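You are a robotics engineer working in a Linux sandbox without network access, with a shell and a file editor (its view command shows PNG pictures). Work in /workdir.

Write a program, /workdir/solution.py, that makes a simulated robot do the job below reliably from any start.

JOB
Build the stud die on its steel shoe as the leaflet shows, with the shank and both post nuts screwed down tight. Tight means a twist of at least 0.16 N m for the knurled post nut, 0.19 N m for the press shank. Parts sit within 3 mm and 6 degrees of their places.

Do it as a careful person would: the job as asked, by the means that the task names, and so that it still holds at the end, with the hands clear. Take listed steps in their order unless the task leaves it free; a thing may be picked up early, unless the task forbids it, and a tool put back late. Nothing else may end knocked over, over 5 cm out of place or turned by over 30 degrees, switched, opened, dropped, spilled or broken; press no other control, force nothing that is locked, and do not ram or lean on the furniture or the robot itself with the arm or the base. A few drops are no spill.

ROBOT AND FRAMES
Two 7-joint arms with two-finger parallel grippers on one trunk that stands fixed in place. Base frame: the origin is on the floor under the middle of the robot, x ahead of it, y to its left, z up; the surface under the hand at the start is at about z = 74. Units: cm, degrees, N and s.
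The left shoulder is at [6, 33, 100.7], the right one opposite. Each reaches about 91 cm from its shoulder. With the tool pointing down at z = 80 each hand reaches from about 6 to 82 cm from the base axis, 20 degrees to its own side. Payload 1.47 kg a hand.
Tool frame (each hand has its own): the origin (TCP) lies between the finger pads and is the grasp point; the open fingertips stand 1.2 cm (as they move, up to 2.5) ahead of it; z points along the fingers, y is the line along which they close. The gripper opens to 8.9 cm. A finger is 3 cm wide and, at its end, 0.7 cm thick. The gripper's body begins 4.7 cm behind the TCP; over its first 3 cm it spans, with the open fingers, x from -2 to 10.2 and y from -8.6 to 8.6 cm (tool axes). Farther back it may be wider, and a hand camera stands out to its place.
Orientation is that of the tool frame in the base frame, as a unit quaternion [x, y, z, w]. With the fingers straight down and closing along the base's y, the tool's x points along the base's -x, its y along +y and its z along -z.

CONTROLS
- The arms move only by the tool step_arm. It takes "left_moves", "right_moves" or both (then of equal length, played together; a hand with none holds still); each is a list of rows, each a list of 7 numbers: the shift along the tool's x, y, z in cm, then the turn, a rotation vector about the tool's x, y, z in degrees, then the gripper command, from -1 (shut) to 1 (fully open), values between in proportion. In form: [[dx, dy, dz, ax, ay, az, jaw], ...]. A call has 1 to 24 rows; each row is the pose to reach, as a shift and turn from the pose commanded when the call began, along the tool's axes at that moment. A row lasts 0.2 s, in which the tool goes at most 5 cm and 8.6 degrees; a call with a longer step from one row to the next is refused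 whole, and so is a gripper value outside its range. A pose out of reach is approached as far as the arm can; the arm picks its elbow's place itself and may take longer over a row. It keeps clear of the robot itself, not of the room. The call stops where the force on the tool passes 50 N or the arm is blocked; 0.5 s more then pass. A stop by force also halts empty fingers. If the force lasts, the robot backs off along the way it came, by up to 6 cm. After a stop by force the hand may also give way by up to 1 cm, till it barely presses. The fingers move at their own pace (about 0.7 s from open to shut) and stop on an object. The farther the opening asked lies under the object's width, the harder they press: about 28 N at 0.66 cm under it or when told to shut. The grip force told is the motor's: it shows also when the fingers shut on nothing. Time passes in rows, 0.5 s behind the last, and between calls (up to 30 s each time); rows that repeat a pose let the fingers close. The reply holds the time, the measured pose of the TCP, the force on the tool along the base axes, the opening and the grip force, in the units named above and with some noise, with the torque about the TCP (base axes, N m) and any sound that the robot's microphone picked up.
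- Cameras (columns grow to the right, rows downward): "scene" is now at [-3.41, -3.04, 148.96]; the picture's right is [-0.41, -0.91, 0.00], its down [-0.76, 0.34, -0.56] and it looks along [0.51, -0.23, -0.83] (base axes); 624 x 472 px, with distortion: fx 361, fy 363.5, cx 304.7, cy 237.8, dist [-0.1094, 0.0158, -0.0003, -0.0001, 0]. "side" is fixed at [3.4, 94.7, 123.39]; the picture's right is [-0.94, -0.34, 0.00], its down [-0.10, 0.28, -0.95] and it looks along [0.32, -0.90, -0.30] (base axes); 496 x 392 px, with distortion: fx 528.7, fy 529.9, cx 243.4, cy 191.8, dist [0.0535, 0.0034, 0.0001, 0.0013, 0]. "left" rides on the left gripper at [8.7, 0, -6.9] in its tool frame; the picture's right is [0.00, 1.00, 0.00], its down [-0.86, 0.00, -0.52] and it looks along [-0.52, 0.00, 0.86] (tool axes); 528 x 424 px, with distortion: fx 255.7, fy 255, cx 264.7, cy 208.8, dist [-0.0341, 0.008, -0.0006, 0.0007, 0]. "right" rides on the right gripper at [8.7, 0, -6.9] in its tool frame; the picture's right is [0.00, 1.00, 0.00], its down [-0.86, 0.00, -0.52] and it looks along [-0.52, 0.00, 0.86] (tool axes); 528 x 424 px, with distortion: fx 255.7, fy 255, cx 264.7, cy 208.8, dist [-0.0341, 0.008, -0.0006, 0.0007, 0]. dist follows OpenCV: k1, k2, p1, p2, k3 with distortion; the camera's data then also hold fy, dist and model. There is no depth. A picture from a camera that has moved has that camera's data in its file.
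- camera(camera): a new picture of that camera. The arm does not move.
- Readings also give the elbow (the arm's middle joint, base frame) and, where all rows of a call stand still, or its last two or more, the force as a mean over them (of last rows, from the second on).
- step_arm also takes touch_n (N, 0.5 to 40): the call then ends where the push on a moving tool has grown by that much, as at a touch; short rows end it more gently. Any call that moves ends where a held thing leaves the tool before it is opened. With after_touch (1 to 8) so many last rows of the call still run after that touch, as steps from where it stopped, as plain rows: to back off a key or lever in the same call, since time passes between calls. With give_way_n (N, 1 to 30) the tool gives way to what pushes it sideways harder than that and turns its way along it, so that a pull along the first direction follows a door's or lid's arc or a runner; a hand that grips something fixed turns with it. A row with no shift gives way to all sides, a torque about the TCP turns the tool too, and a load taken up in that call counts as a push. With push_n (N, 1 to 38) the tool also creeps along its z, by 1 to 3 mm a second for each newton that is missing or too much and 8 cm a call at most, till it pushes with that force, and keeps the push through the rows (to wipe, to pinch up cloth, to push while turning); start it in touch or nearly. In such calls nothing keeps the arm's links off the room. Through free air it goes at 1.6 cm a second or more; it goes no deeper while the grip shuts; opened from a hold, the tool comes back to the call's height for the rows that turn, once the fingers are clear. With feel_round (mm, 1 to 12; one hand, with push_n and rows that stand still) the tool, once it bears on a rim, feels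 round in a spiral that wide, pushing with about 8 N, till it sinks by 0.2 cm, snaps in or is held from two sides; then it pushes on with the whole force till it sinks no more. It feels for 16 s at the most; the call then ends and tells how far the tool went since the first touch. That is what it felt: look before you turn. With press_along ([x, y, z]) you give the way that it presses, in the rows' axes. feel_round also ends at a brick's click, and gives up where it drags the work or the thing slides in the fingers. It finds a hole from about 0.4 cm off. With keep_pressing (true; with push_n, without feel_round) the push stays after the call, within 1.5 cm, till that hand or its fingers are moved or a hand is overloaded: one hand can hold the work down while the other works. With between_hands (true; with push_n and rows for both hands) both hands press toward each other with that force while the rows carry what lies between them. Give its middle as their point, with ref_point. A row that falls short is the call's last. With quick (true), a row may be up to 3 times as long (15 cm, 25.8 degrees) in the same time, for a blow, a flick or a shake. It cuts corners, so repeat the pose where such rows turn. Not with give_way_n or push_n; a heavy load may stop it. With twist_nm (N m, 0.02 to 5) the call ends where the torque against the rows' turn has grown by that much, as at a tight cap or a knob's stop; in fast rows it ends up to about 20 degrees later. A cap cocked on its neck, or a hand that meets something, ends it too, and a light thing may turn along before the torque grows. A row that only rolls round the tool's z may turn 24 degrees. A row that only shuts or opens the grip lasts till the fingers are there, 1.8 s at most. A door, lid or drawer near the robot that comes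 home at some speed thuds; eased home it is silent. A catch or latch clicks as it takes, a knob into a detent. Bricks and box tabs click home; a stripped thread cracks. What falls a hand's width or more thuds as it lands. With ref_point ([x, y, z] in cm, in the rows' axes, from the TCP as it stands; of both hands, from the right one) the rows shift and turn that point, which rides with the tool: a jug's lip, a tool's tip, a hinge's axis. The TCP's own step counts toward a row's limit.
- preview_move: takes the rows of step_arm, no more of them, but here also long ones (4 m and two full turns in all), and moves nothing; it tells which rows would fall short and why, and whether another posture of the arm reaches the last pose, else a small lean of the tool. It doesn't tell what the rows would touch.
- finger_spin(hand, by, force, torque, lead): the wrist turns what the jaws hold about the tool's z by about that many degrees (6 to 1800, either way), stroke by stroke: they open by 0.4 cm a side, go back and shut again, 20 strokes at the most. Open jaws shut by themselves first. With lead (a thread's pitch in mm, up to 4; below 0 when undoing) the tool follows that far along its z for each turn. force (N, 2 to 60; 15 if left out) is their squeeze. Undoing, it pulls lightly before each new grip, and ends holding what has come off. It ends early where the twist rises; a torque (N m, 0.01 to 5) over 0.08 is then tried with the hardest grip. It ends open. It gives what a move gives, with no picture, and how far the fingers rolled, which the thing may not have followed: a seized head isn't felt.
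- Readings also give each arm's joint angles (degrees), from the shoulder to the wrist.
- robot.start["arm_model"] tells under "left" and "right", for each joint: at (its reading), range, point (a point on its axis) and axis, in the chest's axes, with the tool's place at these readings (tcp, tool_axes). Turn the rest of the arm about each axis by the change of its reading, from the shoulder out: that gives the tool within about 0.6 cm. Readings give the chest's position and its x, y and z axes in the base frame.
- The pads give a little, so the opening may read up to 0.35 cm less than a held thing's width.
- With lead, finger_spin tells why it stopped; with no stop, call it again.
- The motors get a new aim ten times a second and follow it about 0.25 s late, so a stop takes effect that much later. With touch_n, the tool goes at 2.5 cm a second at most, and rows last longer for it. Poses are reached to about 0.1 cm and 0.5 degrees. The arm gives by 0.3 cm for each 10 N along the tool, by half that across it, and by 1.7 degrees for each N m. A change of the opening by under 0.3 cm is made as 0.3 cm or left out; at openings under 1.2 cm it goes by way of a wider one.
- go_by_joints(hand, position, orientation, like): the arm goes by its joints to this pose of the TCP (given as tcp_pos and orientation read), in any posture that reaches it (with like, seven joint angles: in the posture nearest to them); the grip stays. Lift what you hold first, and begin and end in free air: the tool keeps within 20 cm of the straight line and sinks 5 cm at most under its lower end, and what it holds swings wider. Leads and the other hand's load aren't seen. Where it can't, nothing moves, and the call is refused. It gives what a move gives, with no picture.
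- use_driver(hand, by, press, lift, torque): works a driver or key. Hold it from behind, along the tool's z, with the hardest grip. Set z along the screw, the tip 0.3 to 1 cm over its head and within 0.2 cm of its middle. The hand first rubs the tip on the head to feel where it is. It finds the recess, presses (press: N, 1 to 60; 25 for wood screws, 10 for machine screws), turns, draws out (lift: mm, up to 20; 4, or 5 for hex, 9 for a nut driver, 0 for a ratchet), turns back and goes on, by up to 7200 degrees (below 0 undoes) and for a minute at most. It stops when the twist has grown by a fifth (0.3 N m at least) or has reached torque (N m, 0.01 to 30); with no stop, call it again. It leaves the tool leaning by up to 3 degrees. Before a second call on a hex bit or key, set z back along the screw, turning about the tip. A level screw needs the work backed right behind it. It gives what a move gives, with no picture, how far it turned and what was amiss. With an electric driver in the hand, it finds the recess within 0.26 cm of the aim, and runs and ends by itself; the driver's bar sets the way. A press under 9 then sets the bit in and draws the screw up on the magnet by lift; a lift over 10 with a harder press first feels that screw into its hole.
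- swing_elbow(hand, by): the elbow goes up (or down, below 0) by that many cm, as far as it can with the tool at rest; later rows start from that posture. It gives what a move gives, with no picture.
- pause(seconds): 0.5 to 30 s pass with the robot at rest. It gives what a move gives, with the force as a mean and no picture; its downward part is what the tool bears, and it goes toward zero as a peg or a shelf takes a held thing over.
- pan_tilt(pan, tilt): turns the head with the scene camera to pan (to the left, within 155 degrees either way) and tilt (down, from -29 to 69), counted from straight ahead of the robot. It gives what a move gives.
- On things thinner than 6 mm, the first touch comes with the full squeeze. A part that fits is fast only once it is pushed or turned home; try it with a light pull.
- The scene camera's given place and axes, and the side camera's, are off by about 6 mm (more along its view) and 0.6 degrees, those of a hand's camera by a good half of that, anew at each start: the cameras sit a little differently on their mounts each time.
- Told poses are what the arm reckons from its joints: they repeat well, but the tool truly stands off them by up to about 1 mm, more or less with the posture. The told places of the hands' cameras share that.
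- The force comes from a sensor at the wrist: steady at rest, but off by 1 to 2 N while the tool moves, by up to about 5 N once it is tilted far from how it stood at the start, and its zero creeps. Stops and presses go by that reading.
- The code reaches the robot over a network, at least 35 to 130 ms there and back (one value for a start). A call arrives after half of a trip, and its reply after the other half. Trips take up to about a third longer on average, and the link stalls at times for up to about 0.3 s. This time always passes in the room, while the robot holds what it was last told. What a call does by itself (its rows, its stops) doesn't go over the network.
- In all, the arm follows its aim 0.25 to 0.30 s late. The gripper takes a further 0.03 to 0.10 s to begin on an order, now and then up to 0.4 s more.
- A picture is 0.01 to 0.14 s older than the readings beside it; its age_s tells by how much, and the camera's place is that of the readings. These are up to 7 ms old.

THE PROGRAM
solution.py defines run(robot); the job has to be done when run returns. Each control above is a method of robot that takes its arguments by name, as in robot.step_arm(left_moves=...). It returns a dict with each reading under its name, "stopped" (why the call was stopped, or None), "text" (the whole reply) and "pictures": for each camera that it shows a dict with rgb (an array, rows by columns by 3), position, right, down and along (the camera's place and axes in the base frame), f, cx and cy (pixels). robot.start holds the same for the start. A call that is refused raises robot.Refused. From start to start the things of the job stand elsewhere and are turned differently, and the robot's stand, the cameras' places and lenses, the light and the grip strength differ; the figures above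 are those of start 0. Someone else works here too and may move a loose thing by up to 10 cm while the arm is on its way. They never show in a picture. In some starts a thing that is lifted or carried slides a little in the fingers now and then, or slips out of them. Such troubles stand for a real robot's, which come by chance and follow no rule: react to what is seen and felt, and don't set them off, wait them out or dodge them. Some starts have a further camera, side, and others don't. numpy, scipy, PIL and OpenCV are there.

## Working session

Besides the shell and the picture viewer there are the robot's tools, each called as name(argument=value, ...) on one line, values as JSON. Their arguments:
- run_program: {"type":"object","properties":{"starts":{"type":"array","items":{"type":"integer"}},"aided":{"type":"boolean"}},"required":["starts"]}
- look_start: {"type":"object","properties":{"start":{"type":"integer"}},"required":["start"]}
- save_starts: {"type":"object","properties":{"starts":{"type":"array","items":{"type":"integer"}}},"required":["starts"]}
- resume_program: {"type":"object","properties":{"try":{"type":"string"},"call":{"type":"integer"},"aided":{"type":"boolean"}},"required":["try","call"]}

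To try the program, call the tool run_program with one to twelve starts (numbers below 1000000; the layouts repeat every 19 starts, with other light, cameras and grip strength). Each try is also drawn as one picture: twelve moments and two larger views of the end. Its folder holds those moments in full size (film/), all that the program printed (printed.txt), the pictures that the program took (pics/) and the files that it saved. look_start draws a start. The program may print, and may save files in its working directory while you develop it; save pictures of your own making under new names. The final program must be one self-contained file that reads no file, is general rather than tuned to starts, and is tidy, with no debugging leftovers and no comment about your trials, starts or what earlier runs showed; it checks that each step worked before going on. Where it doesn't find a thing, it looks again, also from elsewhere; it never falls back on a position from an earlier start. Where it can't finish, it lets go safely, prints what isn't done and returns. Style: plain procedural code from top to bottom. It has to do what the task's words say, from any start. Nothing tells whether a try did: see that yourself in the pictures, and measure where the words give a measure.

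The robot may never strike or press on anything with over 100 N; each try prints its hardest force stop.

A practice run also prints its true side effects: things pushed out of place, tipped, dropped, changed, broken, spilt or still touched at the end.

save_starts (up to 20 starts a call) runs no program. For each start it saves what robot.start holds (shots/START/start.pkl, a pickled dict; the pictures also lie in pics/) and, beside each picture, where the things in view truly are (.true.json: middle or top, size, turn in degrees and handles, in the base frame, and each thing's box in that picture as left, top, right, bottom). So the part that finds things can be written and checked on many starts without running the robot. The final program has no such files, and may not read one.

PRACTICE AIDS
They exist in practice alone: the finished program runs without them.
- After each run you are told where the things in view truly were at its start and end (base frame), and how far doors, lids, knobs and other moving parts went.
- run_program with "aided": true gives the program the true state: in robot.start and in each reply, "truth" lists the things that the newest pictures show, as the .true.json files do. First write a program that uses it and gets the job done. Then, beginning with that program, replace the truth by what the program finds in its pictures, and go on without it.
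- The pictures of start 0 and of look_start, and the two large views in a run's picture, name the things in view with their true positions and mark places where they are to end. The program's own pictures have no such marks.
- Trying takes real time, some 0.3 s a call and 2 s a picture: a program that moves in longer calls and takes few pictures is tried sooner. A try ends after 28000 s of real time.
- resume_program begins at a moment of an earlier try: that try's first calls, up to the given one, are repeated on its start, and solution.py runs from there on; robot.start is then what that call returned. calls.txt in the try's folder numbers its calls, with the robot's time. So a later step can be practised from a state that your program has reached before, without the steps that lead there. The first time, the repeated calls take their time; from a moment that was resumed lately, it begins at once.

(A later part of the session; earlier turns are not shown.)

```bash
cd /workdir; cat src/d_survey.py
```

```text
# ------------------------------------------------------- the room and its map

WORK_AREA = (26, 54)
MAP_CELL = 0.2
MAP_SIZE = (550, 800)
MARGINS = ((1.6, 0.0), (1.0, 0.3), (0.6, 0.8), (0.2, 2.5))


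def map_cells(job, points):
    """The (column, row) of points in the height map."""
    cells = np.round((np.asarray(points)[..., :2] - job.corner) / MAP_CELL).astype(np.int32)
    return np.clip(cells, 0, np.array(MAP_SIZE, np.int32) - 1)


def map_places(job):
    """The x and y of all cells of the height map."""
    return np.meshgrid(*(job.corner[axis] + MAP_CELL * np.arange(MAP_SIZE[axis]) for axis in (0, 1)))


def paint(job, heights, thing, length, width, top):
    """Raises the map to top over a rectangle round a thing, or over a disc if width is None."""
    if width is None:
        border = ring(0, 0, 0, length / 2)[:, :2]
    else:
        border = np.array([[1, 1], [1, -1], [-1, -1], [-1, 1]]) * [length / 2, width / 2]
    mask = np.zeros(heights.shape, np.uint8)
    cv2.fillConvexPoly(mask, map_cells(job, [own_point(thing, x, y, 0) for x, y in border]), 1)
    heights[mask > 0] = np.maximum(heights[mask > 0], top)


def all_parts(job):
    return job.parts + [seat.part for seat in job.seats if seat.part]


def height_map(job, parts, ground=TABLE):
    """The heights of the ground, the shoe, the rack and these parts."""
    heights = np.full(MAP_SIZE[::-1], ground, np.float32)
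    paint(job, heights, job.shoe, 24.8, 11.2, TABLE + 2.5)
    paint(job, heights, job.rack, 17.5, 8.0, TABLE + RACK.height)
    for part in parts:
        looks = part.looks
        paint(job, heights, part, looks.length, None if looks.round else looks.width, part.position[2] + looks.height)
        if part.kind == "punch plate":
            paint(job, heights, part, 1.0, None, part.position[2] + STUD_TOP)
    return heights


def surfaces(job):
    """The heights of all that is flat enough for a fallen part to rest on."""
    return height_map(job, [part for part in all_parts(job) if not SHAPES[part.kind].round])


def chart_room(job, views):
    """Maps the table's edges, the wall, the leaflet and whatever else is not part of the job."""
    wood = evidence(views, TABLE, job.corner, MAP_SIZE, MAP_CELL, "wood")[..., 2]
    x, y = map_places(job)
    bare = cv2.erode((wood > 0.7).astype(np.uint8), np.ones((11, 11))) > 0
    job.front, job.wall = np.percentile(x[bare], 0.2) - 1.0, np.percentile(y[bare], 0.2) - 2.0
    known = cv2.dilate(height_map(job, job.parts, 0), np.ones((15, 15))) > 0
    other = cv2.morphologyEx(((wood < 0.3) & ~known).astype(np.uint8), cv2.MORPH_OPEN, np.ones((5, 5))) > 0
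    job.ground = np.where(other & (x > job.front + 2.0), TABLE + 5.0, TABLE).astype(np.float32)
    job.ground[y < job.wall] = TABLE + 100.0
    if job.leaflet:
        offsets = np.dstack([x, y]) - job.leaflet.position[:2]
        along, behind = offsets @ heading(job.leaflet.yaw)[:2], offsets @ heading(job.leaflet.yaw + 90)[:2]
        under = (np.abs(along) < 21.3) & (behind > 0) & (behind < 24)
        job.ground[under] = TABLE + np.minimum(0.8 + 1.8 * behind[under], 27.0)


def obstacles(job, without=None):
    """Height maps of all that is in the way, one for each margin, widened by it."""
    heights = height_map(job, [part for part in all_parts(job) if not without or part is not without.origin], job.ground)
    kernels = [cv2.getStructuringElement(cv2.MORPH_ELLIPSE, (2 * round(margin / MAP_CELL) + 1,) * 2) for margin, _ in MARGINS]
    return [cv2.dilate(heights, kernel) for kernel in kernels]


def gripper_points(opening, solid=False):
    """Points all over the gripper, its camera and the wrist, in the tool frame; solid fills the gap between the fingers."""
    boxes = finger_boxes(opening) + [((-2.1, 2.75), (-5.6, 5.6), (-8.7, -4.42)), ((-3.3, 3.3), (-5.6, 5.6), (-12.0, -8.7)),
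                                     ((-5.6, -2.1), (-2.2, 2.2), (-11.0, -7.5)), ((7.4, 11.1), (-2.2, 2.2), (-10.0, -6.1)),
                                     ((3.3, 11.1), (-2.2, 2.2), (-12.0, -9.7))]
    if solid:
        boxes.append(((-1.6, 1.6), (-opening / 2, opening / 2), (fingertip(opening),) * 2))
    return np.vstack([box_points(*box, 0.5) for box in boxes] + [box_points((-5, 5), (-5, 5), (-32, -12), 1.5)])


def crowding(job, maps, points, position, axes):
    """What it costs to have the tool's points at this pose: 0 with room to spare, infinite where they hit."""
    world = points @ axes.T + position
    column, row = map_cells(job, world).T
    low = world[world[:, 2] < TABLE + POST_TOP + 0.08]
    radius = np.where(low[:, 2] > TABLE + POST_TOP - 1.05, 0.5, 0.8)
    gap = min(np.min(np.linalg.norm(low[:, :2] - own_point(job.shoe, along, 0, 0)[:2], axis=1) - radius, initial=9.0)
              for along in (8.8, -8.8))
    for heights, (margin, cost) in zip(maps, MARGINS):
        if gap > margin and (world[:, 2] > heights[row, column] + 0.08).all():
            return cost + 3.0 * max(1.2 - gap, 0.0)
    return np.inf


def airspace(job, hand):
    """A function that tells how high the TCP has to be at a stance for the hand and its load to clear everything."""
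    heights = np.maximum(obstacles(job)[0], TABLE + 4.8)
    for along in (8.8, -8.8):
        paint(job, heights, Record(position=own_point(job.shoe, along, 0, 0), yaw=0), 4.8, None, TABLE + POST_TOP)
    grip = job.held
    if grip:
        load = (box_round(grip.part.shape, 0, 0.8) - 0.8 * UP) @ tool_axes(0, grip.lean) + grip.offset
        points = np.vstack([gripper_points(grip.width), load])
    else:
        points = np.vstack([gripper_points(opening, True) for opening in (2.0, 5.5, OPEN)])

    def clear_height(position, turn, tilt):
        offsets = points @ pose_of(hand, position, turn, tilt)[1].T
        column, row = map_cells(job, offsets + position).T
        return (heights[row, column] - offsets[:, 2]).max() + 0.6

    return clear_height


def path_over(job, hand, position, yaw, tilt):
    """Poses that take the tool over everything in the way; a load is carried no higher than is needed.

    Next to the wall, the tool does its turning before it sets out or once it has arrived.
    """
    start, goal = stance(job, hand), (np.array(position, float), wrist_turn(hand, position, yaw), tilt)
    clear_height, routes = airspace(job, hand), []
    for corners in ([start, goal], [start, (start[0], *goal[1:]), goal], [start, (goal[0], *start[1:]), goal]):
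        route = [start] + [each for pair in zip(corners, corners[1:]) for each in stances_between(hand, *pair, 3.0)]
        routes.append((route, np.array([clear_height(*each) for each in route])))
        if routes[-1][1].max() < HIGH + 3:
            break
    route, needs = min(routes, key=lambda option: (option[1] > HIGH + 3).sum())
    needs = np.minimum(maximum_filter1d(needs, 3), HIGH + 3)
    if not job.held:
        needs = np.maximum(needs, [place[2] for place, _, _ in route])
    needs[[0, -1]] = np.maximum(needs[[0, -1]], [start[0][2], goal[0][2]])
    steps = np.arange(len(route))
    heights = (needs - 3.0 * np.abs(steps[:, None] - steps)).max(1)
    above = [(within_reach(hand, at_height(place, z), turn, lean)[0], turn, lean) for (place, turn, lean), z in zip(route, heights)]
    return poses_through(hand, [start, above[0], *above, above[-1], goal])


def travel(job, hand, position, yaw, tilt, path=path_over):
    """Takes the tool to a pose along a kind of path; where that would wind the arm up, it goes by the joints, high up."""
    poses = path(job, hand, position, yaw, tilt)
    if not winds_up(job, hand, poses):
        with suppress(OutOfReach):
            pass_through(job, hand, poses)
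            return
    print("  unfold", hand, job.reading[hand + "_joint angles"], np.round(position), round(yaw), tilt)  # DEV
    rise(job, hand, HIGH + 3)
    for turn, lean in ((wrist_turn(hand, position, yaw), tilt), (0, 0)):
        with suppress(Trouble):
            unfold(job, hand, at_height(position, HIGH + 5), turn, lean)
            break
    pass_through(job, hand, path(job, hand, position, yaw, tilt))


# -------------------------------------------------------------- the survey

def park(job, hand):
    """Takes an empty hand up and out of the other one's way."""
    rise(job, hand, HIGH)
    rest = np.array([30.0, job.shoe.position[1] - 33.0 if hand == "right" else 52.0, HIGH + 3])
    travel(job, hand, rest, bearing(hand, rest) - 180.0, 0, straight_path)


def call_on(job, hand):
    """Makes this the working hand."""
    if job.working != hand:
        park(job, job.working)
        job.working = hand


def look_from(job, hand, position, turn, tilt, path):
    """A picture with the fingers wide open, from a stance or as near to it as the arm reaches."""
    call_on(job, hand)
    rise(job, hand, HIGH if path is straight_path else min(position[2], TABLE + POST_TOP + 4.0))
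    job.opening[hand] = OPEN
    travel(job, hand, *within_reach(hand, position, turn, tilt), tilt, path)
    view = look(job, hand)
    view.stance = position, turn, tilt, path
    return view


def look_down(job, hand, spot, z=HIGH):
    """A picture of the table round a spot, from above everything that stands on it."""
    return look_from(job, hand, at_height(spot, z) - 6.0 * heading(bearing(hand, spot)), 0, 20, straight_path)


def look_round(job, hand, position):
    """Three pictures from all round a position of the tool, or from as far above it as is needed."""
    position = np.maximum(position, [-np.inf, job.wall + 15.0, 0])
    turns = (-110, 0, 110) if job.working != hand or stance(job, hand)[1] < 0 else (110, 0, -110)
    clear_height = airspace(job, hand)
    z = np.clip(max(clear_height(position, turn, 0) for turn in turns) + 1.5, position[2], HIGH + 3)
    return [look_from(job, hand, at_height(position, z), turn, 0, path_over) for turn in turns]


def find_shoe(job):
    for hand in HANDS:
        position, axes = job.aim[hand]
        follow(job, hand, straight_path(job, hand, at_height(position, 114.0), *attitude(axes)))
    unfold(job, "left", (30.0, 52.0, 112.0), 0, 0)
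    unfold(job, "right", (44.0, -20.0, 112.0), 0, 20)
    for spot in ((52, -18), (40, -18), (66, -18), (52, -38), (52, 8)):
        shoe = search([look_down(job, "right", spot, 112.0)], SHOE, spot, (28, 36), yaws=np.arange(0, 180, 2.5))[0]
        if shoe.score > 0.58:
            return shoe
    raise Hopeless("the shoe was not found")


def calibrate(job, hand):
    """Finds how the camera sits on the gripper, from its fingers and from the shoe seen all round."""
    def model(numbers, view):
        pockets = placed(POCKETS, numbers[6:9], turned([numbers[9], numbers[10], 0]) @ turned([0, 0, numbers[11]]))
        return np.vstack([pockets, placed(FINGER_EDGES, view.position, view.axes)]), numbers[:6]

    call_on(job, hand)
    spread = [0.25, 0.25, 0.35, 0.3, 0.3, 0.3, 0.5, 0.5, 0.1, 0.2, 0.2, 1.0]
    for turns, needed in (((135, 45, -45, -135), 0.75), ((-110, -20, 70, 145), 0.65), ((120, 30, -60, -145), 0.55)):
        travel(job, hand, *within_reach(hand, at_height(job.shoe.position, HIGH), turns[0], 0), 0, straight_path)
        views = []
        for turn, z in zip(turns, (TABLE + 20, TABLE + 26) * 2):
            glide(job, hand, *within_reach(hand, at_height(job.shoe.position, z), turn, 0), 0)
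            views.append(look(job, hand))
        fits = [fit_edges(views, model, [0, 0, depth, 0, 0, 0, *job.shoe.position, 0, 0, job.shoe.yaw], spread,
                          (16, 11, 7, 5, 3, 2, 1.5), -1, True) for depth in (-0.5, 0.0, 0.5)]
        numbers, support = max(fits, key=lambda fit: fit[1])
        print("cal", hand, np.round(numbers, 2), round(support, 2))  # DEV
        if support > needed:
            job.mount[hand][:] = numbers[:6]
            job.shoe_for[hand] = Record(position=at_height(numbers[6:8], TABLE), yaw=numbers[11])
            return
    raise Hopeless("the %s camera could not be calibrated" % hand)


def sweep(job, hand):
    """Pictures of this hand's side of the table."""
    return [look_down(job, hand, job.shoe.position[:2] + (x, -MIRROR[hand] * y))
            for x, y in ((-8, 10), (10, 10), (12, 36), (-8, 36))]


def blank_leaflet(job, views):
    """Leaves the leaflet, with its drawings of the parts, out of the views."""
    if job.leaflet:
        blank_out(views, np.array([own_point(job.leaflet, along, 0.5 * up, TABLE + 0.866 * up)
                                   for along in np.linspace(-21.2, 21.2, 15) for up in np.linspace(0, 30, 11)]))


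def missing(job):
    """The kinds of which a part is neither fitted nor known to be anywhere."""
    return [kind for kind in SHAPES
            if sum(seat.kind == kind for seat in job.seats) > sum(part.kind == kind for part in all_parts(job))]


def laid_out(job, views, kind):
    """Yields what looks like a part of a kind as the parts are laid out, best first, where nothing else is."""
    posture = "lying" if kind == "shank" else "standing"
    area = (job.rack.position, 8, TABLE + 0.3) if kind in RACKED else (job.middle, WORK_AREA, TABLE)
    for found in search(views, POSTURES[posture][kind], *area, count=60):
        taken = [(job.shoe, 25.5, 12.0)] + [(job.rack, 18.0, 8.5)] * (kind not in RACKED)
        taken += [(part, part.looks.length + 1.5, part.looks.width + 1.5) for part in job.parts]
        if found.score > 0.45 and not any(covers(*place, found.position) for place in taken):
            yield loose(kind, found, posture)


def survey(job, views):
    """Finds the leaflet, the rack and the parts, and maps the room."""
    job.corner, job.middle, job.table_views = job.shoe.position[:2] - (55, 75), job.shoe.position + [3, 0, 0], views
    leaflet = search(views, LEAFLET, job.shoe.position + [17, 0, 0], (14, 24))[0]
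    job.leaflet = leaflet if leaflet.score > 0.6 else None
    blank_leaflet(job, views)
    job.rack = search(views, RACK, job.middle, WORK_AREA)[0]
    for kind in SHAPES:
        for part in laid_out(job, views, kind):
            if kind in missing(job):
                job.parts.append(part)
    print("survey", [(p.kind.split()[-1], int(100 * p.score)) for p in job.parts])  # DEV
    chart_room(job, views)


# ------------------------------------------- parts that were moved or have fallen

def new_edges(view, old):
    """For each pixel, how many edges near it an older view from about the same pose had not, and its weight."""
    plane = np.array([[1, 0, 0], [0, 1, 0], [0, 0, TABLE + 2.0], [0, 0, 1]])
    before = cv2.warpPerspective(old.layers, camera_matrix(old) @ plane @ np.linalg.inv(camera_matrix(view) @ plane),
                                 view.free.shape[::-1], flags=cv2.INTER_LINEAR | cv2.WARP_INVERSE_MAP)
    now, then = (np.sqrt(sum((cv2.Sobel(layers[..., :3], -1, *order, scale=1 / 8) ** 2).sum(2) for order in ((1, 0), (0, 1))))
                 for layers in (view.layers, before))
    weight = cv2.erode(np.minimum(view.layers[..., 3], before[..., 3]), np.ones((5, 5)))
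    fresh = np.clip((now - 1.3 * cv2.dilate(then, np.ones((3, 3))) - 0.01) / 0.03, 0, 1)
    return cv2.GaussianBlur(np.dstack([fresh * weight, weight]), (0, 0), 3.0)


def novelty(job, views, old_views):
    """A map of how much has newly appeared just over the surfaces, as a mean over views."""
    points, total = np.dstack([*map_places(job), surfaces(job) + 0.9]), np.zeros((*MAP_SIZE[::-1], 2), np.float32)
    for view, old in zip(views, old_views):
        pixels = project(view, points.reshape(-1, 3)).reshape(total.shape).astype(np.float32)
        total += cv2.remap(new_edges(view, old), pixels, None, cv2.INTER_LINEAR)
    return cv2.GaussianBlur(total[..., 0] / (total[..., 1] + 0.1), (0, 0), 3.5)


def newest_places(job, news):
    """The peaks of a novelty map that lie on the table and within reach: (position, strength), strongest first."""
    x, y = map_places(job)
    near = np.minimum(*(np.hypot(x - shoulder[0], y - shoulder[1]) for shoulder in SHOULDER.values())) < 80.0
    news, places = news * (near & (x > job.front) & (y > job.wall)), []
    for _ in range(3 + len(missing(job))):
        row, column = np.unravel_index(news.argmax(), news.shape)
        places.append((np.array([x[row, column], y[row, column], TABLE]), news[row, column]))
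        cv2.circle(news, (int(column), int(row)), int(3.5 / MAP_CELL), 0.0, -1)
    return places


def fit_standing(views, part):
    """Refines the place and height of a part that stands; gives the share of its edges that is seen."""
    def model(numbers, _):
        return placed(part.looks.edges, numbers[:3], turned([0, 0, numbers[3]])), None

    numbers, support = fit_edges(views, model, [*part.position, part.yaw], [0.1, 0.1, 0.2, 1.0])
    part.position, part.yaw = numbers[:3], numbers[3]
    return support


def appraise(job, views, kinds, place):
    """The part of one of these kinds, in any posture near a place, that the views show best."""
    heights, finds = surfaces(job), []
    column, row = map_cells(job, place)
    levels = np.unique(heights[max(row - 10, 0):row + 11, max(column - 10, 0):column + 11])
    in_the_open = cv2.dilate(obstacles(job)[0], np.ones((13, 13)))[row, column] == TABLE
    for kind, (posture, shapes), level in product(kinds, POSTURES.items(), levels):
        span = 1.0 + 0.45 * max(SHAPES[kind].length, SHAPES[kind].height)
        hole = 1.5 if level < TABLE + 2.0 else 1.2
        for above in (-0.5, 0, 0.5, 1.0) if posture == "lying" else (-hole, -0.6, 0, 0.6):
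            if kind in shapes and level + above >= TABLE and not (above and in_the_open):
                finds += [loose(kind, found, posture, stray=True, askew=above not in (0, -hole))
                          for found in search(views, shapes[kind], place, span, level + above, count=3)]
    finds = [part for part in finds if all(np.linalg.norm(other.position - part.position) > 1.0 for other in all_parts(job))]
    part = max(finds, key=lambda part: part.score + 0.15 * part.lying)
    support = 0  # DEV
    if part.lying:
        part.askew |= part.score < part.looks.clear
    else:
        floor, support = part.position[2], fit_standing(views, part)
        part.askew |= part.score < 0.5 or part.score + support < 1.0 or abs(part.position[2] - floor) > 0.35
        part.position = at_height(part.position, floor)
    print("  appraise", part.kind, "lying" if part.lying else "inverted" if part.inverted else "standing", "askew" * int(part.askew), np.round(part.position, 2), round(part.yaw), round(part.score, 2), round(support, 2), [round(max([p.score for p in finds if (p.lying, p.inverted) == key], default=0), 2) for key in ((0, 0), (0, 1), (1, 0))])  # DEV
    return part


def identify(job, kinds, place):
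    """Looks at a place from all round for a part of one of these kinds. After letdowns there, no posture counts as sure."""
    hand = min(HANDS, key=lambda hand: distance(place, SHOULDER[hand]) + 15.0 * (hand == "left"))
    column, row = map_cells(job, place)
    views = look_round(job, hand, at_height(place, surfaces(job)[row, column] + 12.0))
    blank_leaflet(job, views)
    views[-1].tag = "identify", kinds, place  # DEV
    part = appraise(job, views, kinds, place)
    part.sure = not part.askew
    part.askew |= sum(distance(letdown, part.position) < 1.5 for letdown in job.letdowns) > 1
    return part


def hunt(job, views, newest):
    """Looks closely at the places where missing parts may be, likeliest first, and lists what is there."""
    leads = [lead for lead in newest if lead[1] > 0.3]
    leads += [(part.position, 0.0) for part in job.struck_off[:-4:-1] if part.kind in missing(job)]
    leads += [(part.position, 0.0) for kind in missing(job) for part in islice(laid_out(job, views, kind), 1) if part.score > 0.55]
    leads += [lead for lead in newest if 0.12 < lead[1] <= 0.3]
    print("  leads", missing(job), [(np.round(p[:2], 1).tolist(), round(float(s), 2)) for p, s in leads])  # DEV
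    doubtful, visited = [], []
    for place, strength in leads:
        if missing(job) and all(distance(place, other) > 1.0 for other in visited):
            part = identify(job, missing(job), place)
            visited.append(place)
            if part.sure:
                job.parts.append(part)
            elif strength > 0.12:
                letdowns = sum(distance(letdown, part.position) < 1.5 for letdown in job.letdowns)
                doubtful.append((strength + part.score - 0.08 * letdowns, part))
    for merit, part in sorted(doubtful, key=lambda find: -find[0]):
        if merit > 0.5 and part.kind in missing(job):
            job.parts.append(part)


def survey_again(job, shift=(0, 0, 0)):
    """Takes the earlier pictures anew, strikes off the parts that are gone, and hunts for them where things have appeared."""
    die_views = [look_from(job, view.hand, *view.stance) for view in job.die_views]
    views = [look_from(job, view.hand, view.stance[0] + shift, *view.stance[1:]) for view in job.table_views]
    blank_leaflet(job, views + die_views)
    print("  again", [(p.kind.split()[-1], int(100 * p.score), int(100 * search(views, p.looks, p.position, 0.4, p.position[2], [p.yaw])[0].score)) for p in job.parts])  # DEV
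    for part in job.parts:
        score = search(views, part.looks, part.position, 0.4, part.position[2], [part.yaw])[0].score
        if part.stray or score < part.score - 0.15 and not any(shift):
            strike_off(job, part)
    for part in job.parts if any(shift) else ():
        blank_out(views, box_round(part.looks, 0.4) @ turned([0, 0, part.yaw]).T + part.position)
    die = np.vstack([box_points((-13.5, 13.5), (-6.5, 6.5), (0, 2.6), 99), box_points((-11, 11), (-3, 3), (0, 17), 99)])
    blank_out(views, die @ turned([0, 0, job.shoe.yaw]).T + job.shoe.position)
    news = np.maximum(novelty(job, views, job.table_views), novelty(job, die_views, job.die_views))
    hunt(job, views, newest_places(job, news))


def strike_off(job, part):
    job.parts = [other for other in job.parts if other is not part.origin]
    job.struck_off.append(part)
```

```bash
cd /workdir; cat src/c_shapes.py src/b_see.py
```

```text
# ---------------------------------------------------------------- the parts

NOTHING = np.zeros((0, 6))


def flat(length, width, height, tint, depth=None, holes=()):
    """A block that is long along x; depth is how far below its top the fingertips go."""
    return Record(edges=np.vstack([outline(length, width, height), *holes]), face=outline(length - 1.0, width - 1.0, height),
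                  around=NOTHING, foot=NOTHING, round=False, length=length, width=width, height=height, tint=tint,
                  depth=depth, cell=0.2, yaws=np.arange(0, 180, 3.0))


def upright(width, height, tint, depth, rims, foot):
    """A round part that stands on end; rims and foot are the (radius, height) of its top's edges and its lowest edge."""
    outer, inner = rims[0][0], rims[-1][0]
    face = [(outer + inner) / 2] if len(rims) > 1 else [0.3 * outer, 0.55 * outer, 0.8 * outer]
    return Record(edges=np.vstack([ring(0, 0, z, radius) for radius, z in rims]), foot=ring(0, 0, foot[1], foot[0], 96)[34:63],
                  face=np.vstack([ring(0, 0, height, radius) for radius in face]), around=NOTHING,
                  round=True, length=width, width=width, height=height, tint=tint, depth=depth, cell=0.1, yaws=(0.0,))


def on_its_side(shape, lanes, steps=(), grooves=(), slope=0.0, clear=0.4):
    """A round part that lies with its top toward x and raised by slope.

    lanes tell where its outline, gleams and shades run along it, in radii from its axis; a mirroring
    part shows no outline. steps are the (radius, end) of its narrower lengths from the foot on, and
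    grooves the places of lines across it. From a score of clear on, it counts as seen.
    """
    half, (radii, ends) = shape.height / 2, zip(*steps, (shape.width / 2, shape.height))
    height, breadth, margin = (1.0, 0.8, 0.45) if 1 in lanes else (1.8, 0.45, 1.1)
    z = height * np.mean(radii)

    def along(share, beyond, inset):
        return [segment((start + inset - half, y, z), (end - inset - half, y, z), int(5 * (end - start)))
                for radius, start, end in zip(radii, (0, *ends), ends) for y in (share * radius + beyond) * np.array([1, -1])]

    def across(x, share):
        radius = radii[0 if x < 0 else -1]
        return segment((x, -share * radius, z), (x, share * radius, z), int(10 * radius))

    edges = [line for lane in lanes for line in along(lane, 0, 0.3)] + [across(x, breadth) for x in (-half, half, *grooves)]
    around = along(1, margin, 0.1) + [across(sign * (half + margin + 0.2), 1) for sign in (1, -1)]
    return Record(edges=np.vstack(edges), face=np.vstack(along(0.35, 0, 0.4)), around=np.vstack(around), round=False,
                  length=shape.height, width=shape.width, height=shape.width, tint=shape.tint, slope=slope, clear=clear,
                  cell=0.15, yaws=np.arange(0, 360 if steps else 180, 10.0))


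POCKETS = np.vstack([ring(0, 0, 2.39, 2.25)] + [ring(x, 0, 2.39, 1.305) for x in (4.6, -4.6)]
                    + [ring(x, y, 2.39, 0.685) for x in (3.8, -3.8) for y in (3.1, -3.1)])
SHOE = flat(22.6, 10.5, 2.4, "steel", holes=[POCKETS])
RACK = flat(16.0, 7.0, 1.8, "dark")
LEAFLET = Record(edges=segment((-21, 0, 0), (21, 0, 0), 100), tint="steel", around=NOTHING, cell=0.2, yaws=np.arange(-130, -50, 1.0),
                 face=np.vstack([segment((-21, y, 0), (21, y, 0), 100) for y in (0.4, 0.8)]))
SHAPES = {
    "punch plate": flat(21.6, 5.4, 1.3, "steel", 1.05, [ring(side * x, 0, 1.3, radius) for side in (1, -1)
                                                        for x, radius in ((8.8, 0.88), (4.6, 0.756), (2.5, 0.545))]),
    "keeper plate": flat(12.4, 4.4, 1.0, "red", 0.8, [ring(x, 0, 1.0, 0.54) for x in (-2.5, 0, 2.5)]),
    "die spring": upright(3.15, 4.5, "blue", 1.8, [(1.576, 4.46), (0.864, 4.46)], (1.575, 0.08)),
    "bronze pilot": upright(4.3, 3.2, "gold", 1.6, [(1.85, 3.2)], (2.15, 0.13)),
    "post nut": upright(2.75, 1.2, "steel", 1.0, [(1.35, 1.24), (0.52, 1.19)], (1.375, 0.06)),
    "stop collar": upright(3.0, 2.5, "dark", 1.3, [(1.496, 2.44), (0.943, 2.5)], (1.5, 0.06)),
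    "anvil": upright(2.4, 2.6, "steel", 1.0, [(1.1, 2.6), (0.54, 2.42)], (1.2, 0.05)),
    "shank": upright(2.5, 4.15, "steel", 1.6, [(1.1, 4.15)], (1.25, 0.05)),
    "headed dowel": upright(1.6, 4.2, "gold", 1.0, [(0.72, 4.2)], (0.5, 0.25)),
    "nest pin": upright(1.2, 3.4, "steel", 1.1, [(0.5, 3.2)], (0.6, 0.1)),
    "punch": upright(2.16, 4.9, "dark", 0.85, [(1.055, 4.9)], (0.45, 0.1)),
}
LYING = {kind: on_its_side(SHAPES[kind], **looks) for kind, looks in {
    "die spring": dict(lanes=(1,)), "bronze pilot": dict(lanes=(0.25,), clear=0.33), "stop collar": dict(lanes=(0.25,)),
    "anvil": dict(lanes=(0.4, 0.85)), "shank": dict(lanes=(0.4, 0.85), grooves=(-0.25, 0.25)),
    "nest pin": dict(lanes=(0.5, 0.7)), "headed dowel": dict(lanes=(1,), steps=[(0.5, 3.0)], slope=6.0),
    "punch": dict(lanes=(1,), steps=[(0.47, 1.1), (0.7, 3.9)], slope=8.0)}.items()}
INVERTED = {
    "bronze pilot": upright(4.3, 3.2, "gold", 1.6, [(2.04, 3.17)], (1.9, 0.05)),
    "shank": upright(2.5, 4.15, "steel", 1.6, [(1.245, 4.145), (0.548, 4.085)], (1.25, 0.05)),
    "nest pin": upright(1.2, 3.4, "steel", 1.1, [(0.55, 3.4)], (0.6, 0.3)),
    "headed dowel": upright(1.0, 4.2, "gold", 1.2, [(0.45, 4.2)], (0.8, 0.05)),
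    "punch": upright(1.4, 4.9, "dark", 1.8, [(0.45, 4.9)], (1.08, 0.05)),
}
POSTURES = {"standing": SHAPES, "inverted": INVERTED, "lying": LYING}
HEADED = ("headed dowel", "punch")
RACKED = ("headed dowel", "nest pin", "punch")
SCREWED = ("shank", "post nut")
POST_TOP = 14.45
STUD_TOP = 4.3
FINGER_EDGES = np.vstack([samples * [1, side, 1, side, 1, side] for side in (1, -1) for samples in (
    segment((1.593, 4.95, 0.95), (1.593, 4.65, 0.95), 5), segment((0.9, 4.4, 0.99), (-1.2, 4.4, 0.99), 12),
    segment((-1.5, 4.452, 0.55), (-1.5, 4.452, -2.45), 20), segment((1.5, 5.212, -0.1), (1.5, 5.212, 0.75), 8),
    segment((1.5, 5.318, -2.25), (1.5, 5.3, -0.55), 14))])


def seats(kind, places, foot, mouth, base):
    """Where parts go: places along and across the base, the height of the part's foot when it is home,
    and the height at which the foot meets what takes it."""
    return [Record(kind=kind, along=along, across=across, foot=TABLE + foot, mouth=TABLE + mouth, base=base,
                   part=None, visited=False, fast=kind not in SCREWED) for along, across in places]


def leaflet_steps():
    posts = [(8.8, 0), (-8.8, 0)]
    return (seats("anvil", [(4.6, 0), (-4.6, 0)], 1.3, 2.5, "pockets") + seats("bronze pilot", [(0, 0)], 1.3, 2.5, "pockets")
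            + seats("nest pin", [(3.8, 3.1), (3.8, -3.1), (-3.8, 3.1), (-3.8, -3.1)], 1.3, 2.5, "pockets")
            + seats("stop collar", posts, 2.5, POST_TOP, "posts") + seats("die spring", posts, 5.0, POST_TOP, "posts")
            + seats("punch plate", [(0, 0)], 9.5, POST_TOP, "posts")
            + seats("punch", [(4.6, 0), (-4.6, 0)], 6.9, 10.8, "punch plate")
            + seats("keeper plate", [(0, 0)], 11.8, 13.8, "punch plate")
            + seats("headed dowel", [(2.5, 0), (-2.5, 0)], 9.8, 12.8, "keeper plate")
            + seats("shank", [(0, 0)], 12.7, 13.7, "keeper plate") + seats("post nut", posts, 13.3, POST_TOP, "posts"))


def own_point(thing, along, across, z):
    """A point given along and across a thing, at height z."""
    return at_height(thing.position + along * heading(thing.yaw) + across * heading(thing.yaw + 90), z)


def covers(thing, length, width, point):
    """Whether a point lies in a rectangle round a thing."""
    offset = point - thing.position
    return abs(offset @ heading(thing.yaw)) < length / 2 and abs(offset @ heading(thing.yaw + 90)) < width / 2


def loose(kind, found, posture="standing", **states):
    """The record of a part that was found, or put, in a posture.

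    looks is its shape as it is seen, and shape as it is gripped. A stray part has been moved, a perched one is stuck
    above its seat, and an askew one is in no sure posture. An unsettled one needs another look, and one that is not
    read may have its top and foot the other way round.
    """
    lying, inverted = posture == "lying", posture == "inverted"
    part = Record(kind=kind, position=found.position, yaw=found.yaw, score=found.score, lying=lying, inverted=inverted,
                  looks=POSTURES[posture][kind], shape=INVERTED[kind] if inverted else SHAPES[kind], turn=180.0 * inverted,
                  stray=False, perched=False, askew=False, unsettled=False, read=not lying or kind in HEADED)
    vars(part).update(states, origin=part)
    return part


def variant(part, **changes):
    """A part's record with some changes, which still has that part as its origin."""
    return Record(**{**vars(part), **changes})


# ------------------------------------------------------------------ seeing

def look(job, hand):
    """A picture from a hand's camera, freed of distortion, with its colours set against the wood's."""
    picture = job.robot.camera(camera=hand)["pictures"][hand]
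    lens = np.array([[picture["f"], 0, picture["cx"]], [0, picture["fy"], picture["cy"]], [0, 0, 1]], float)
    rows, columns = picture["rgb"].shape[:2]
    maps = cv2.initUndistortRectifyMap(lens, np.array(picture["dist"], float), None, lens, (columns, rows), cv2.CV_32F)
    image = cv2.GaussianBlur(cv2.remap(picture["rgb"].astype(np.float32) / 255, *maps, cv2.INTER_CUBIC), (0, 0), 0.7)
    seen_axes = np.array([picture["right"], picture["down"], picture["along"]], float)
    view = Record(hand=hand, lens=lens, image=image, mount=job.mount[hand], position=tcp(job, hand),
                  axes=Rotation.from_matrix(seen_axes.T @ CAMERA_AXES).as_matrix())

    free = np.zeros((rows, columns), np.uint8)
    free[3:rows - 34, 3:-3] = 1
    for x, y, z in finger_boxes(opening_of(job, hand)):
        corners = box_points((x[0] - 0.1, x[1] + 0.1), (y[0] - 0.1, y[1] + 0.1), z, 9) @ view.axes.T + view.position
        cv2.fillConvexPoly(free, cv2.convexHull(project(view, corners).astype(np.int32)), 0)
    view.free = free

    logs = np.log(np.maximum(image, 0) + 0.03)
    warmth, redness = logs[..., 0] - logs[..., 2], logs[..., 0] - logs[..., 1]
    wood = (free > 0) & (warmth > 0.45) & (redness > 0.2 * warmth) & (redness < 0.55 * warmth)
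    if wood.mean() > 0.04:
        job.wood[hand] = np.median(logs[wood], 0)
    pixels = np.stack([*np.meshgrid(np.arange(columns), np.arange(rows)), np.ones((rows, columns))], -1)
    rays = pixels @ np.linalg.inv(lens).T @ seen_axes
    steepness = np.clip(-rays[..., 2] / np.linalg.norm(rays, axis=2), 0, 1)
    view.layers = np.dstack([logs - job.wood[hand], free * steepness ** 4]).astype(np.float32)
    globals().get("VIEWS", []).append(view)  # DEV
    return view


def camera_matrix(view, mount=None):
    """The 3 x 4 projection of a view; mount is the camera's shift and turn on the gripper."""
    mount = view.mount if mount is None else mount
    axes = CAMERA_AXES @ turned(mount[3:]).T @ view.axes.T
    return view.lens @ np.column_stack([axes, -axes @ (view.position + view.axes @ (CAMERA_AT + mount[:3]))])


def project(view, points, mount=None):
    matrix = camera_matrix(view, mount)
    scaled = points @ matrix[:, :3].T + matrix[:, 3]
    return scaled[:, :2] / np.maximum(scaled[:, 2:], 1e-3)


def blank_out(views, points):
    """Has views disregard what lies behind the convex hull of some points."""
    for view in views:
        ahead = points[points @ camera_matrix(view)[2, :3] + camera_matrix(view)[2, 3] > 1.0]
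        if len(ahead):
            cv2.fillConvexPoly(view.free, cv2.convexHull(project(view, ahead).astype(np.int32)), 0)
            view.layers[..., 3] *= view.free


def from_above(view, z, corner, size, cell):
    """A view's colours and weights on a level grid at height z; columns run along x, rows along y."""
    grid = np.array([[cell, 0, corner[0]], [0, cell, corner[1]], [0, 0, z], [0, 0, 1]])
    return cv2.warpPerspective(view.layers, camera_matrix(view) @ grid, size,
                               flags=cv2.INTER_LINEAR | cv2.WARP_INVERSE_MAP)


def likeness(colours, tint):
    """How much colours, given as logarithms against the wood's, look like a named tint: 0 to 1."""
    light = colours.mean(-1)
    cool, red = colours[..., 2] - colours[..., 0], colours[..., 0] - colours[..., 1]
    if tint == "wood":
        margin = np.minimum(np.minimum((0.24 - np.abs(cool)) / 0.1, (0.13 - np.abs(red)) / 0.06), (light + 0.8) / 0.2)
    elif tint == "steel":
        margin = np.minimum((cool - 0.15) / 0.2, (1.2 - cool) / 0.2)
    elif tint == "dark":
        margin = np.minimum((-0.25 - light) / 0.3, (1.2 - cool) / 0.2)
    elif tint == "blue":
        margin = (cool - 0.9) / 0.3
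    elif tint == "red":
        margin = (red - 0.25) / 0.2
    else:
        margin = np.minimum((0.05 - cool) / 0.15 + np.maximum(light, 0) / 0.15, (0.15 - red) / 0.1)
    return np.clip(margin, 0, 1)


def evidence(views, z, corner, size, cell, tint):
    """Edge directions (as doubled angles) and a tint's likeness at height z, as a mean over views."""
    total, weight = np.zeros((size[1], size[0], 3), np.float32), np.full((size[1], size[0], 1), 0.02, np.float32)
    for view in views:
        patch = from_above(view, z, corner, size, cell)
        share = cv2.erode(patch[..., 3], np.ones((3, 3)))[..., None]
        if share.any():
            height = view.position[2] + 8.0 - z
            dx, dy = (cv2.Sobel(patch, -1, *order, scale=height / (2040 * cell))[..., :3] for order in ((1, 0), (0, 1)))
            xx, yy, xy = (dx * dx).sum(2), (dy * dy).sum(2), (dx * dy).sum(2)
            strength = xx + yy + 0.05 ** 2
            total += share * np.dstack([(xx - yy) / strength, 2 * xy / strength, likeness(patch[..., :3], tint)])
            weight += share
    return total / weight


def ring(x, y, z, radius, count=None):
    """Edge samples of a level circle: rows of a point and a tangent."""
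    angles = np.linspace(0, 2 * np.pi, count or int(16 + 12 * radius), endpoint=False)
    cos, sin, flat = np.cos(angles), np.sin(angles), np.zeros(len(angles))
    return np.column_stack([x + radius * cos, y + radius * sin, z + flat, -sin, cos, flat])


def segment(start, end, count):
    start, end = np.array(start, float), np.array(end, float)
    return np.column_stack([np.linspace(start, end, count), np.tile((end - start) / np.linalg.norm(end - start), (count, 1))])


def outline(length, width, z, inset=0.5):
    """Edge samples of a level rectangle that is long along x, without its corners."""
    x, y = length / 2, width / 2
    sides = [segment((inset - x, sign * y, z), (x - inset, sign * y, z), int(2 * length)) for sign in (1, -1)]
    ends = [segment((sign * x, inset - y, z), (sign * x, y - inset, z), int(4 * width)) for sign in (1, -1)]
    return np.vstack(sides + ends)


def placed(edges, position, axes):
    return np.column_stack([edges[:, :3] @ axes.T + position, edges[:, 3:] @ axes.T])


def search(views, shape, centre, span, floor=TABLE, yaws=None, cell=None, count=1):
    """The best places of a shape that rests on a floor, within span of centre: records, best first."""
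    yaws, cell = shape.yaws if yaws is None else yaws, cell or shape.cell
    margin = int(np.linalg.norm(np.vstack([shape.edges, shape.around])[:, :2], axis=1).max() / cell) + 2
    half = np.ceil(np.broadcast_to(span, 2) / cell).astype(int)
    corner = np.array(centre[:2]) - (half + margin) * cell
    size = tuple(int(value) for value in 2 * (half + margin) + 1)
    field = evidence(views, floor + shape.edges[0, 2], corner, size, cell, shape.tint)
    scores = []
    for yaw in yaws:
        template = np.zeros((2 * margin + 1, 2 * margin + 1, 3), np.float32)
        edges, face, around = (placed(samples, 0, turned([0, 0, yaw])) for samples in (shape.edges, shape.face, shape.around))
        doubled = -(edges[:, 3] + 1j * edges[:, 4]) ** 2 * 0.7 / len(edges)
        for samples, channel, value in ((edges, 0, doubled.real), (edges, 1, doubled.imag), (face, 2, 0.3 / len(face)),
                                        (around, 2, -0.4 / max(len(around), 1))):
            column, row = (np.round(samples[:, :2] / cell).astype(int) + margin).T
            np.add.at(template, (row, column, channel), value)
        scores.append(cv2.matchTemplate(field, template, cv2.TM_CCORR))
    best, best_yaw = np.max(scores, 0), np.argmax(scores, 0)
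    found = []
    for _ in range(count):
        row, column = np.unravel_index(best.argmax(), best.shape)
        found.append(Record(score=float(best[row, column]), yaw=float(yaws[best_yaw[row, column]]),
                            position=at_height(corner + (np.array([column, row]) + margin) * cell, floor)))
        cv2.circle(best, (int(column), int(row)), int(2.0 / cell), -1.0, -1)
    return found


def nearest_edges(view, pixels, normals, reach, polarity):
    """The strongest edge within reach of each pixel along its normal, and whether there is one.

    Where polarity is not 0 it tells whether the picture has to get brighter or darker along the normal.
    """
    steps = np.arange(-reach - 1, reach + 1.01, 0.25)
    lines = pixels[:, None] + steps[None, :, None] * normals[:, None]
    tangents = (normals @ [[0, 1], [-1, 0]])[:, None]
    profiles = sum(cv2.remap(view.image, (lines + side * tangents).astype(np.float32), None, cv2.INTER_CUBIC)
                   for side in (-1, 0, 1)) / 3
    slopes = profiles[:, 4:] - profiles[:, :-4]
    strength = np.linalg.norm(slopes, axis=2) * (np.reshape(polarity, (-1, 1)) * slopes.sum(2) >= 0)
    peak, each = np.clip(strength.argmax(1), 2, strength.shape[1] - 3), np.arange(len(pixels))
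    before, top, after = (strength[each, peak + shift] for shift in (-2, 0, 2))
    offsets = steps[2:-2][peak] + 0.25 * (before - after) / np.minimum(before - 2 * top + after, -1e-9)
    return pixels + offsets[:, None] * normals, (top > before) & (top > after) & (top > 0.012)


def fit_edges(views, model, guess, spread, reaches=(3, 2, 1.5), polarity=0, on_fingers=False):
    """Fits a model's numbers to the edges in views; gives them and the share of its edges that is seen.

    model(numbers, view) gives the edge samples and the camera's mount; spread is how far each
    number is expected to lie from its guess.
    """
    guess, spread = np.array(guess, float), np.array(spread, float)

    def misses(change):
        parts = []
        for view, (edge, normal, good) in zip(views, sightings):
            edges, mount = model(guess + change * spread, view)
            parts.append(((project(view, edges[good, :3], mount) - edge[good]) * normal[good]).sum(1))
        return np.concatenate(parts)

    def costs(change):
        errors = misses(change)
        return np.concatenate([np.sign(errors) * scale * np.sqrt(np.log1p((errors / scale) ** 2)), 0.7 * change])

    change = np.zeros(len(guess))
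    for reach in reaches:
        sightings, visible, scale = [], 0, max(0.3, reach / 4)
        for view in views:
            edges, mount = model(guess + change * spread, view)
            pixels = project(view, edges[:, :3], mount)
            normal = (project(view, edges[:, :3] + 0.01 * edges[:, 3:], mount) - pixels) @ [[0, -1], [1, 0]]
            normal /= np.linalg.norm(normal, axis=1, keepdims=True) + 1e-12
            edge, good = nearest_edges(view, pixels, normal, reach, polarity)
            clipped = np.clip(pixels, 0, np.array(view.free.shape[::-1]) - 1)
            column, row = clipped.astype(int).T
            inside = (clipped == pixels).all(1) if on_fingers else view.free[row, column] > 0
            sightings.append((edge, normal, good & inside))
            visible += inside.sum()
        change = least_squares(costs, change, method="lm", diff_step=None, max_nfev=60 * len(guess)).x
    return guess + change * spread, float((np.abs(misses(change)) < 0.8).sum() / max(visible, 10))
```

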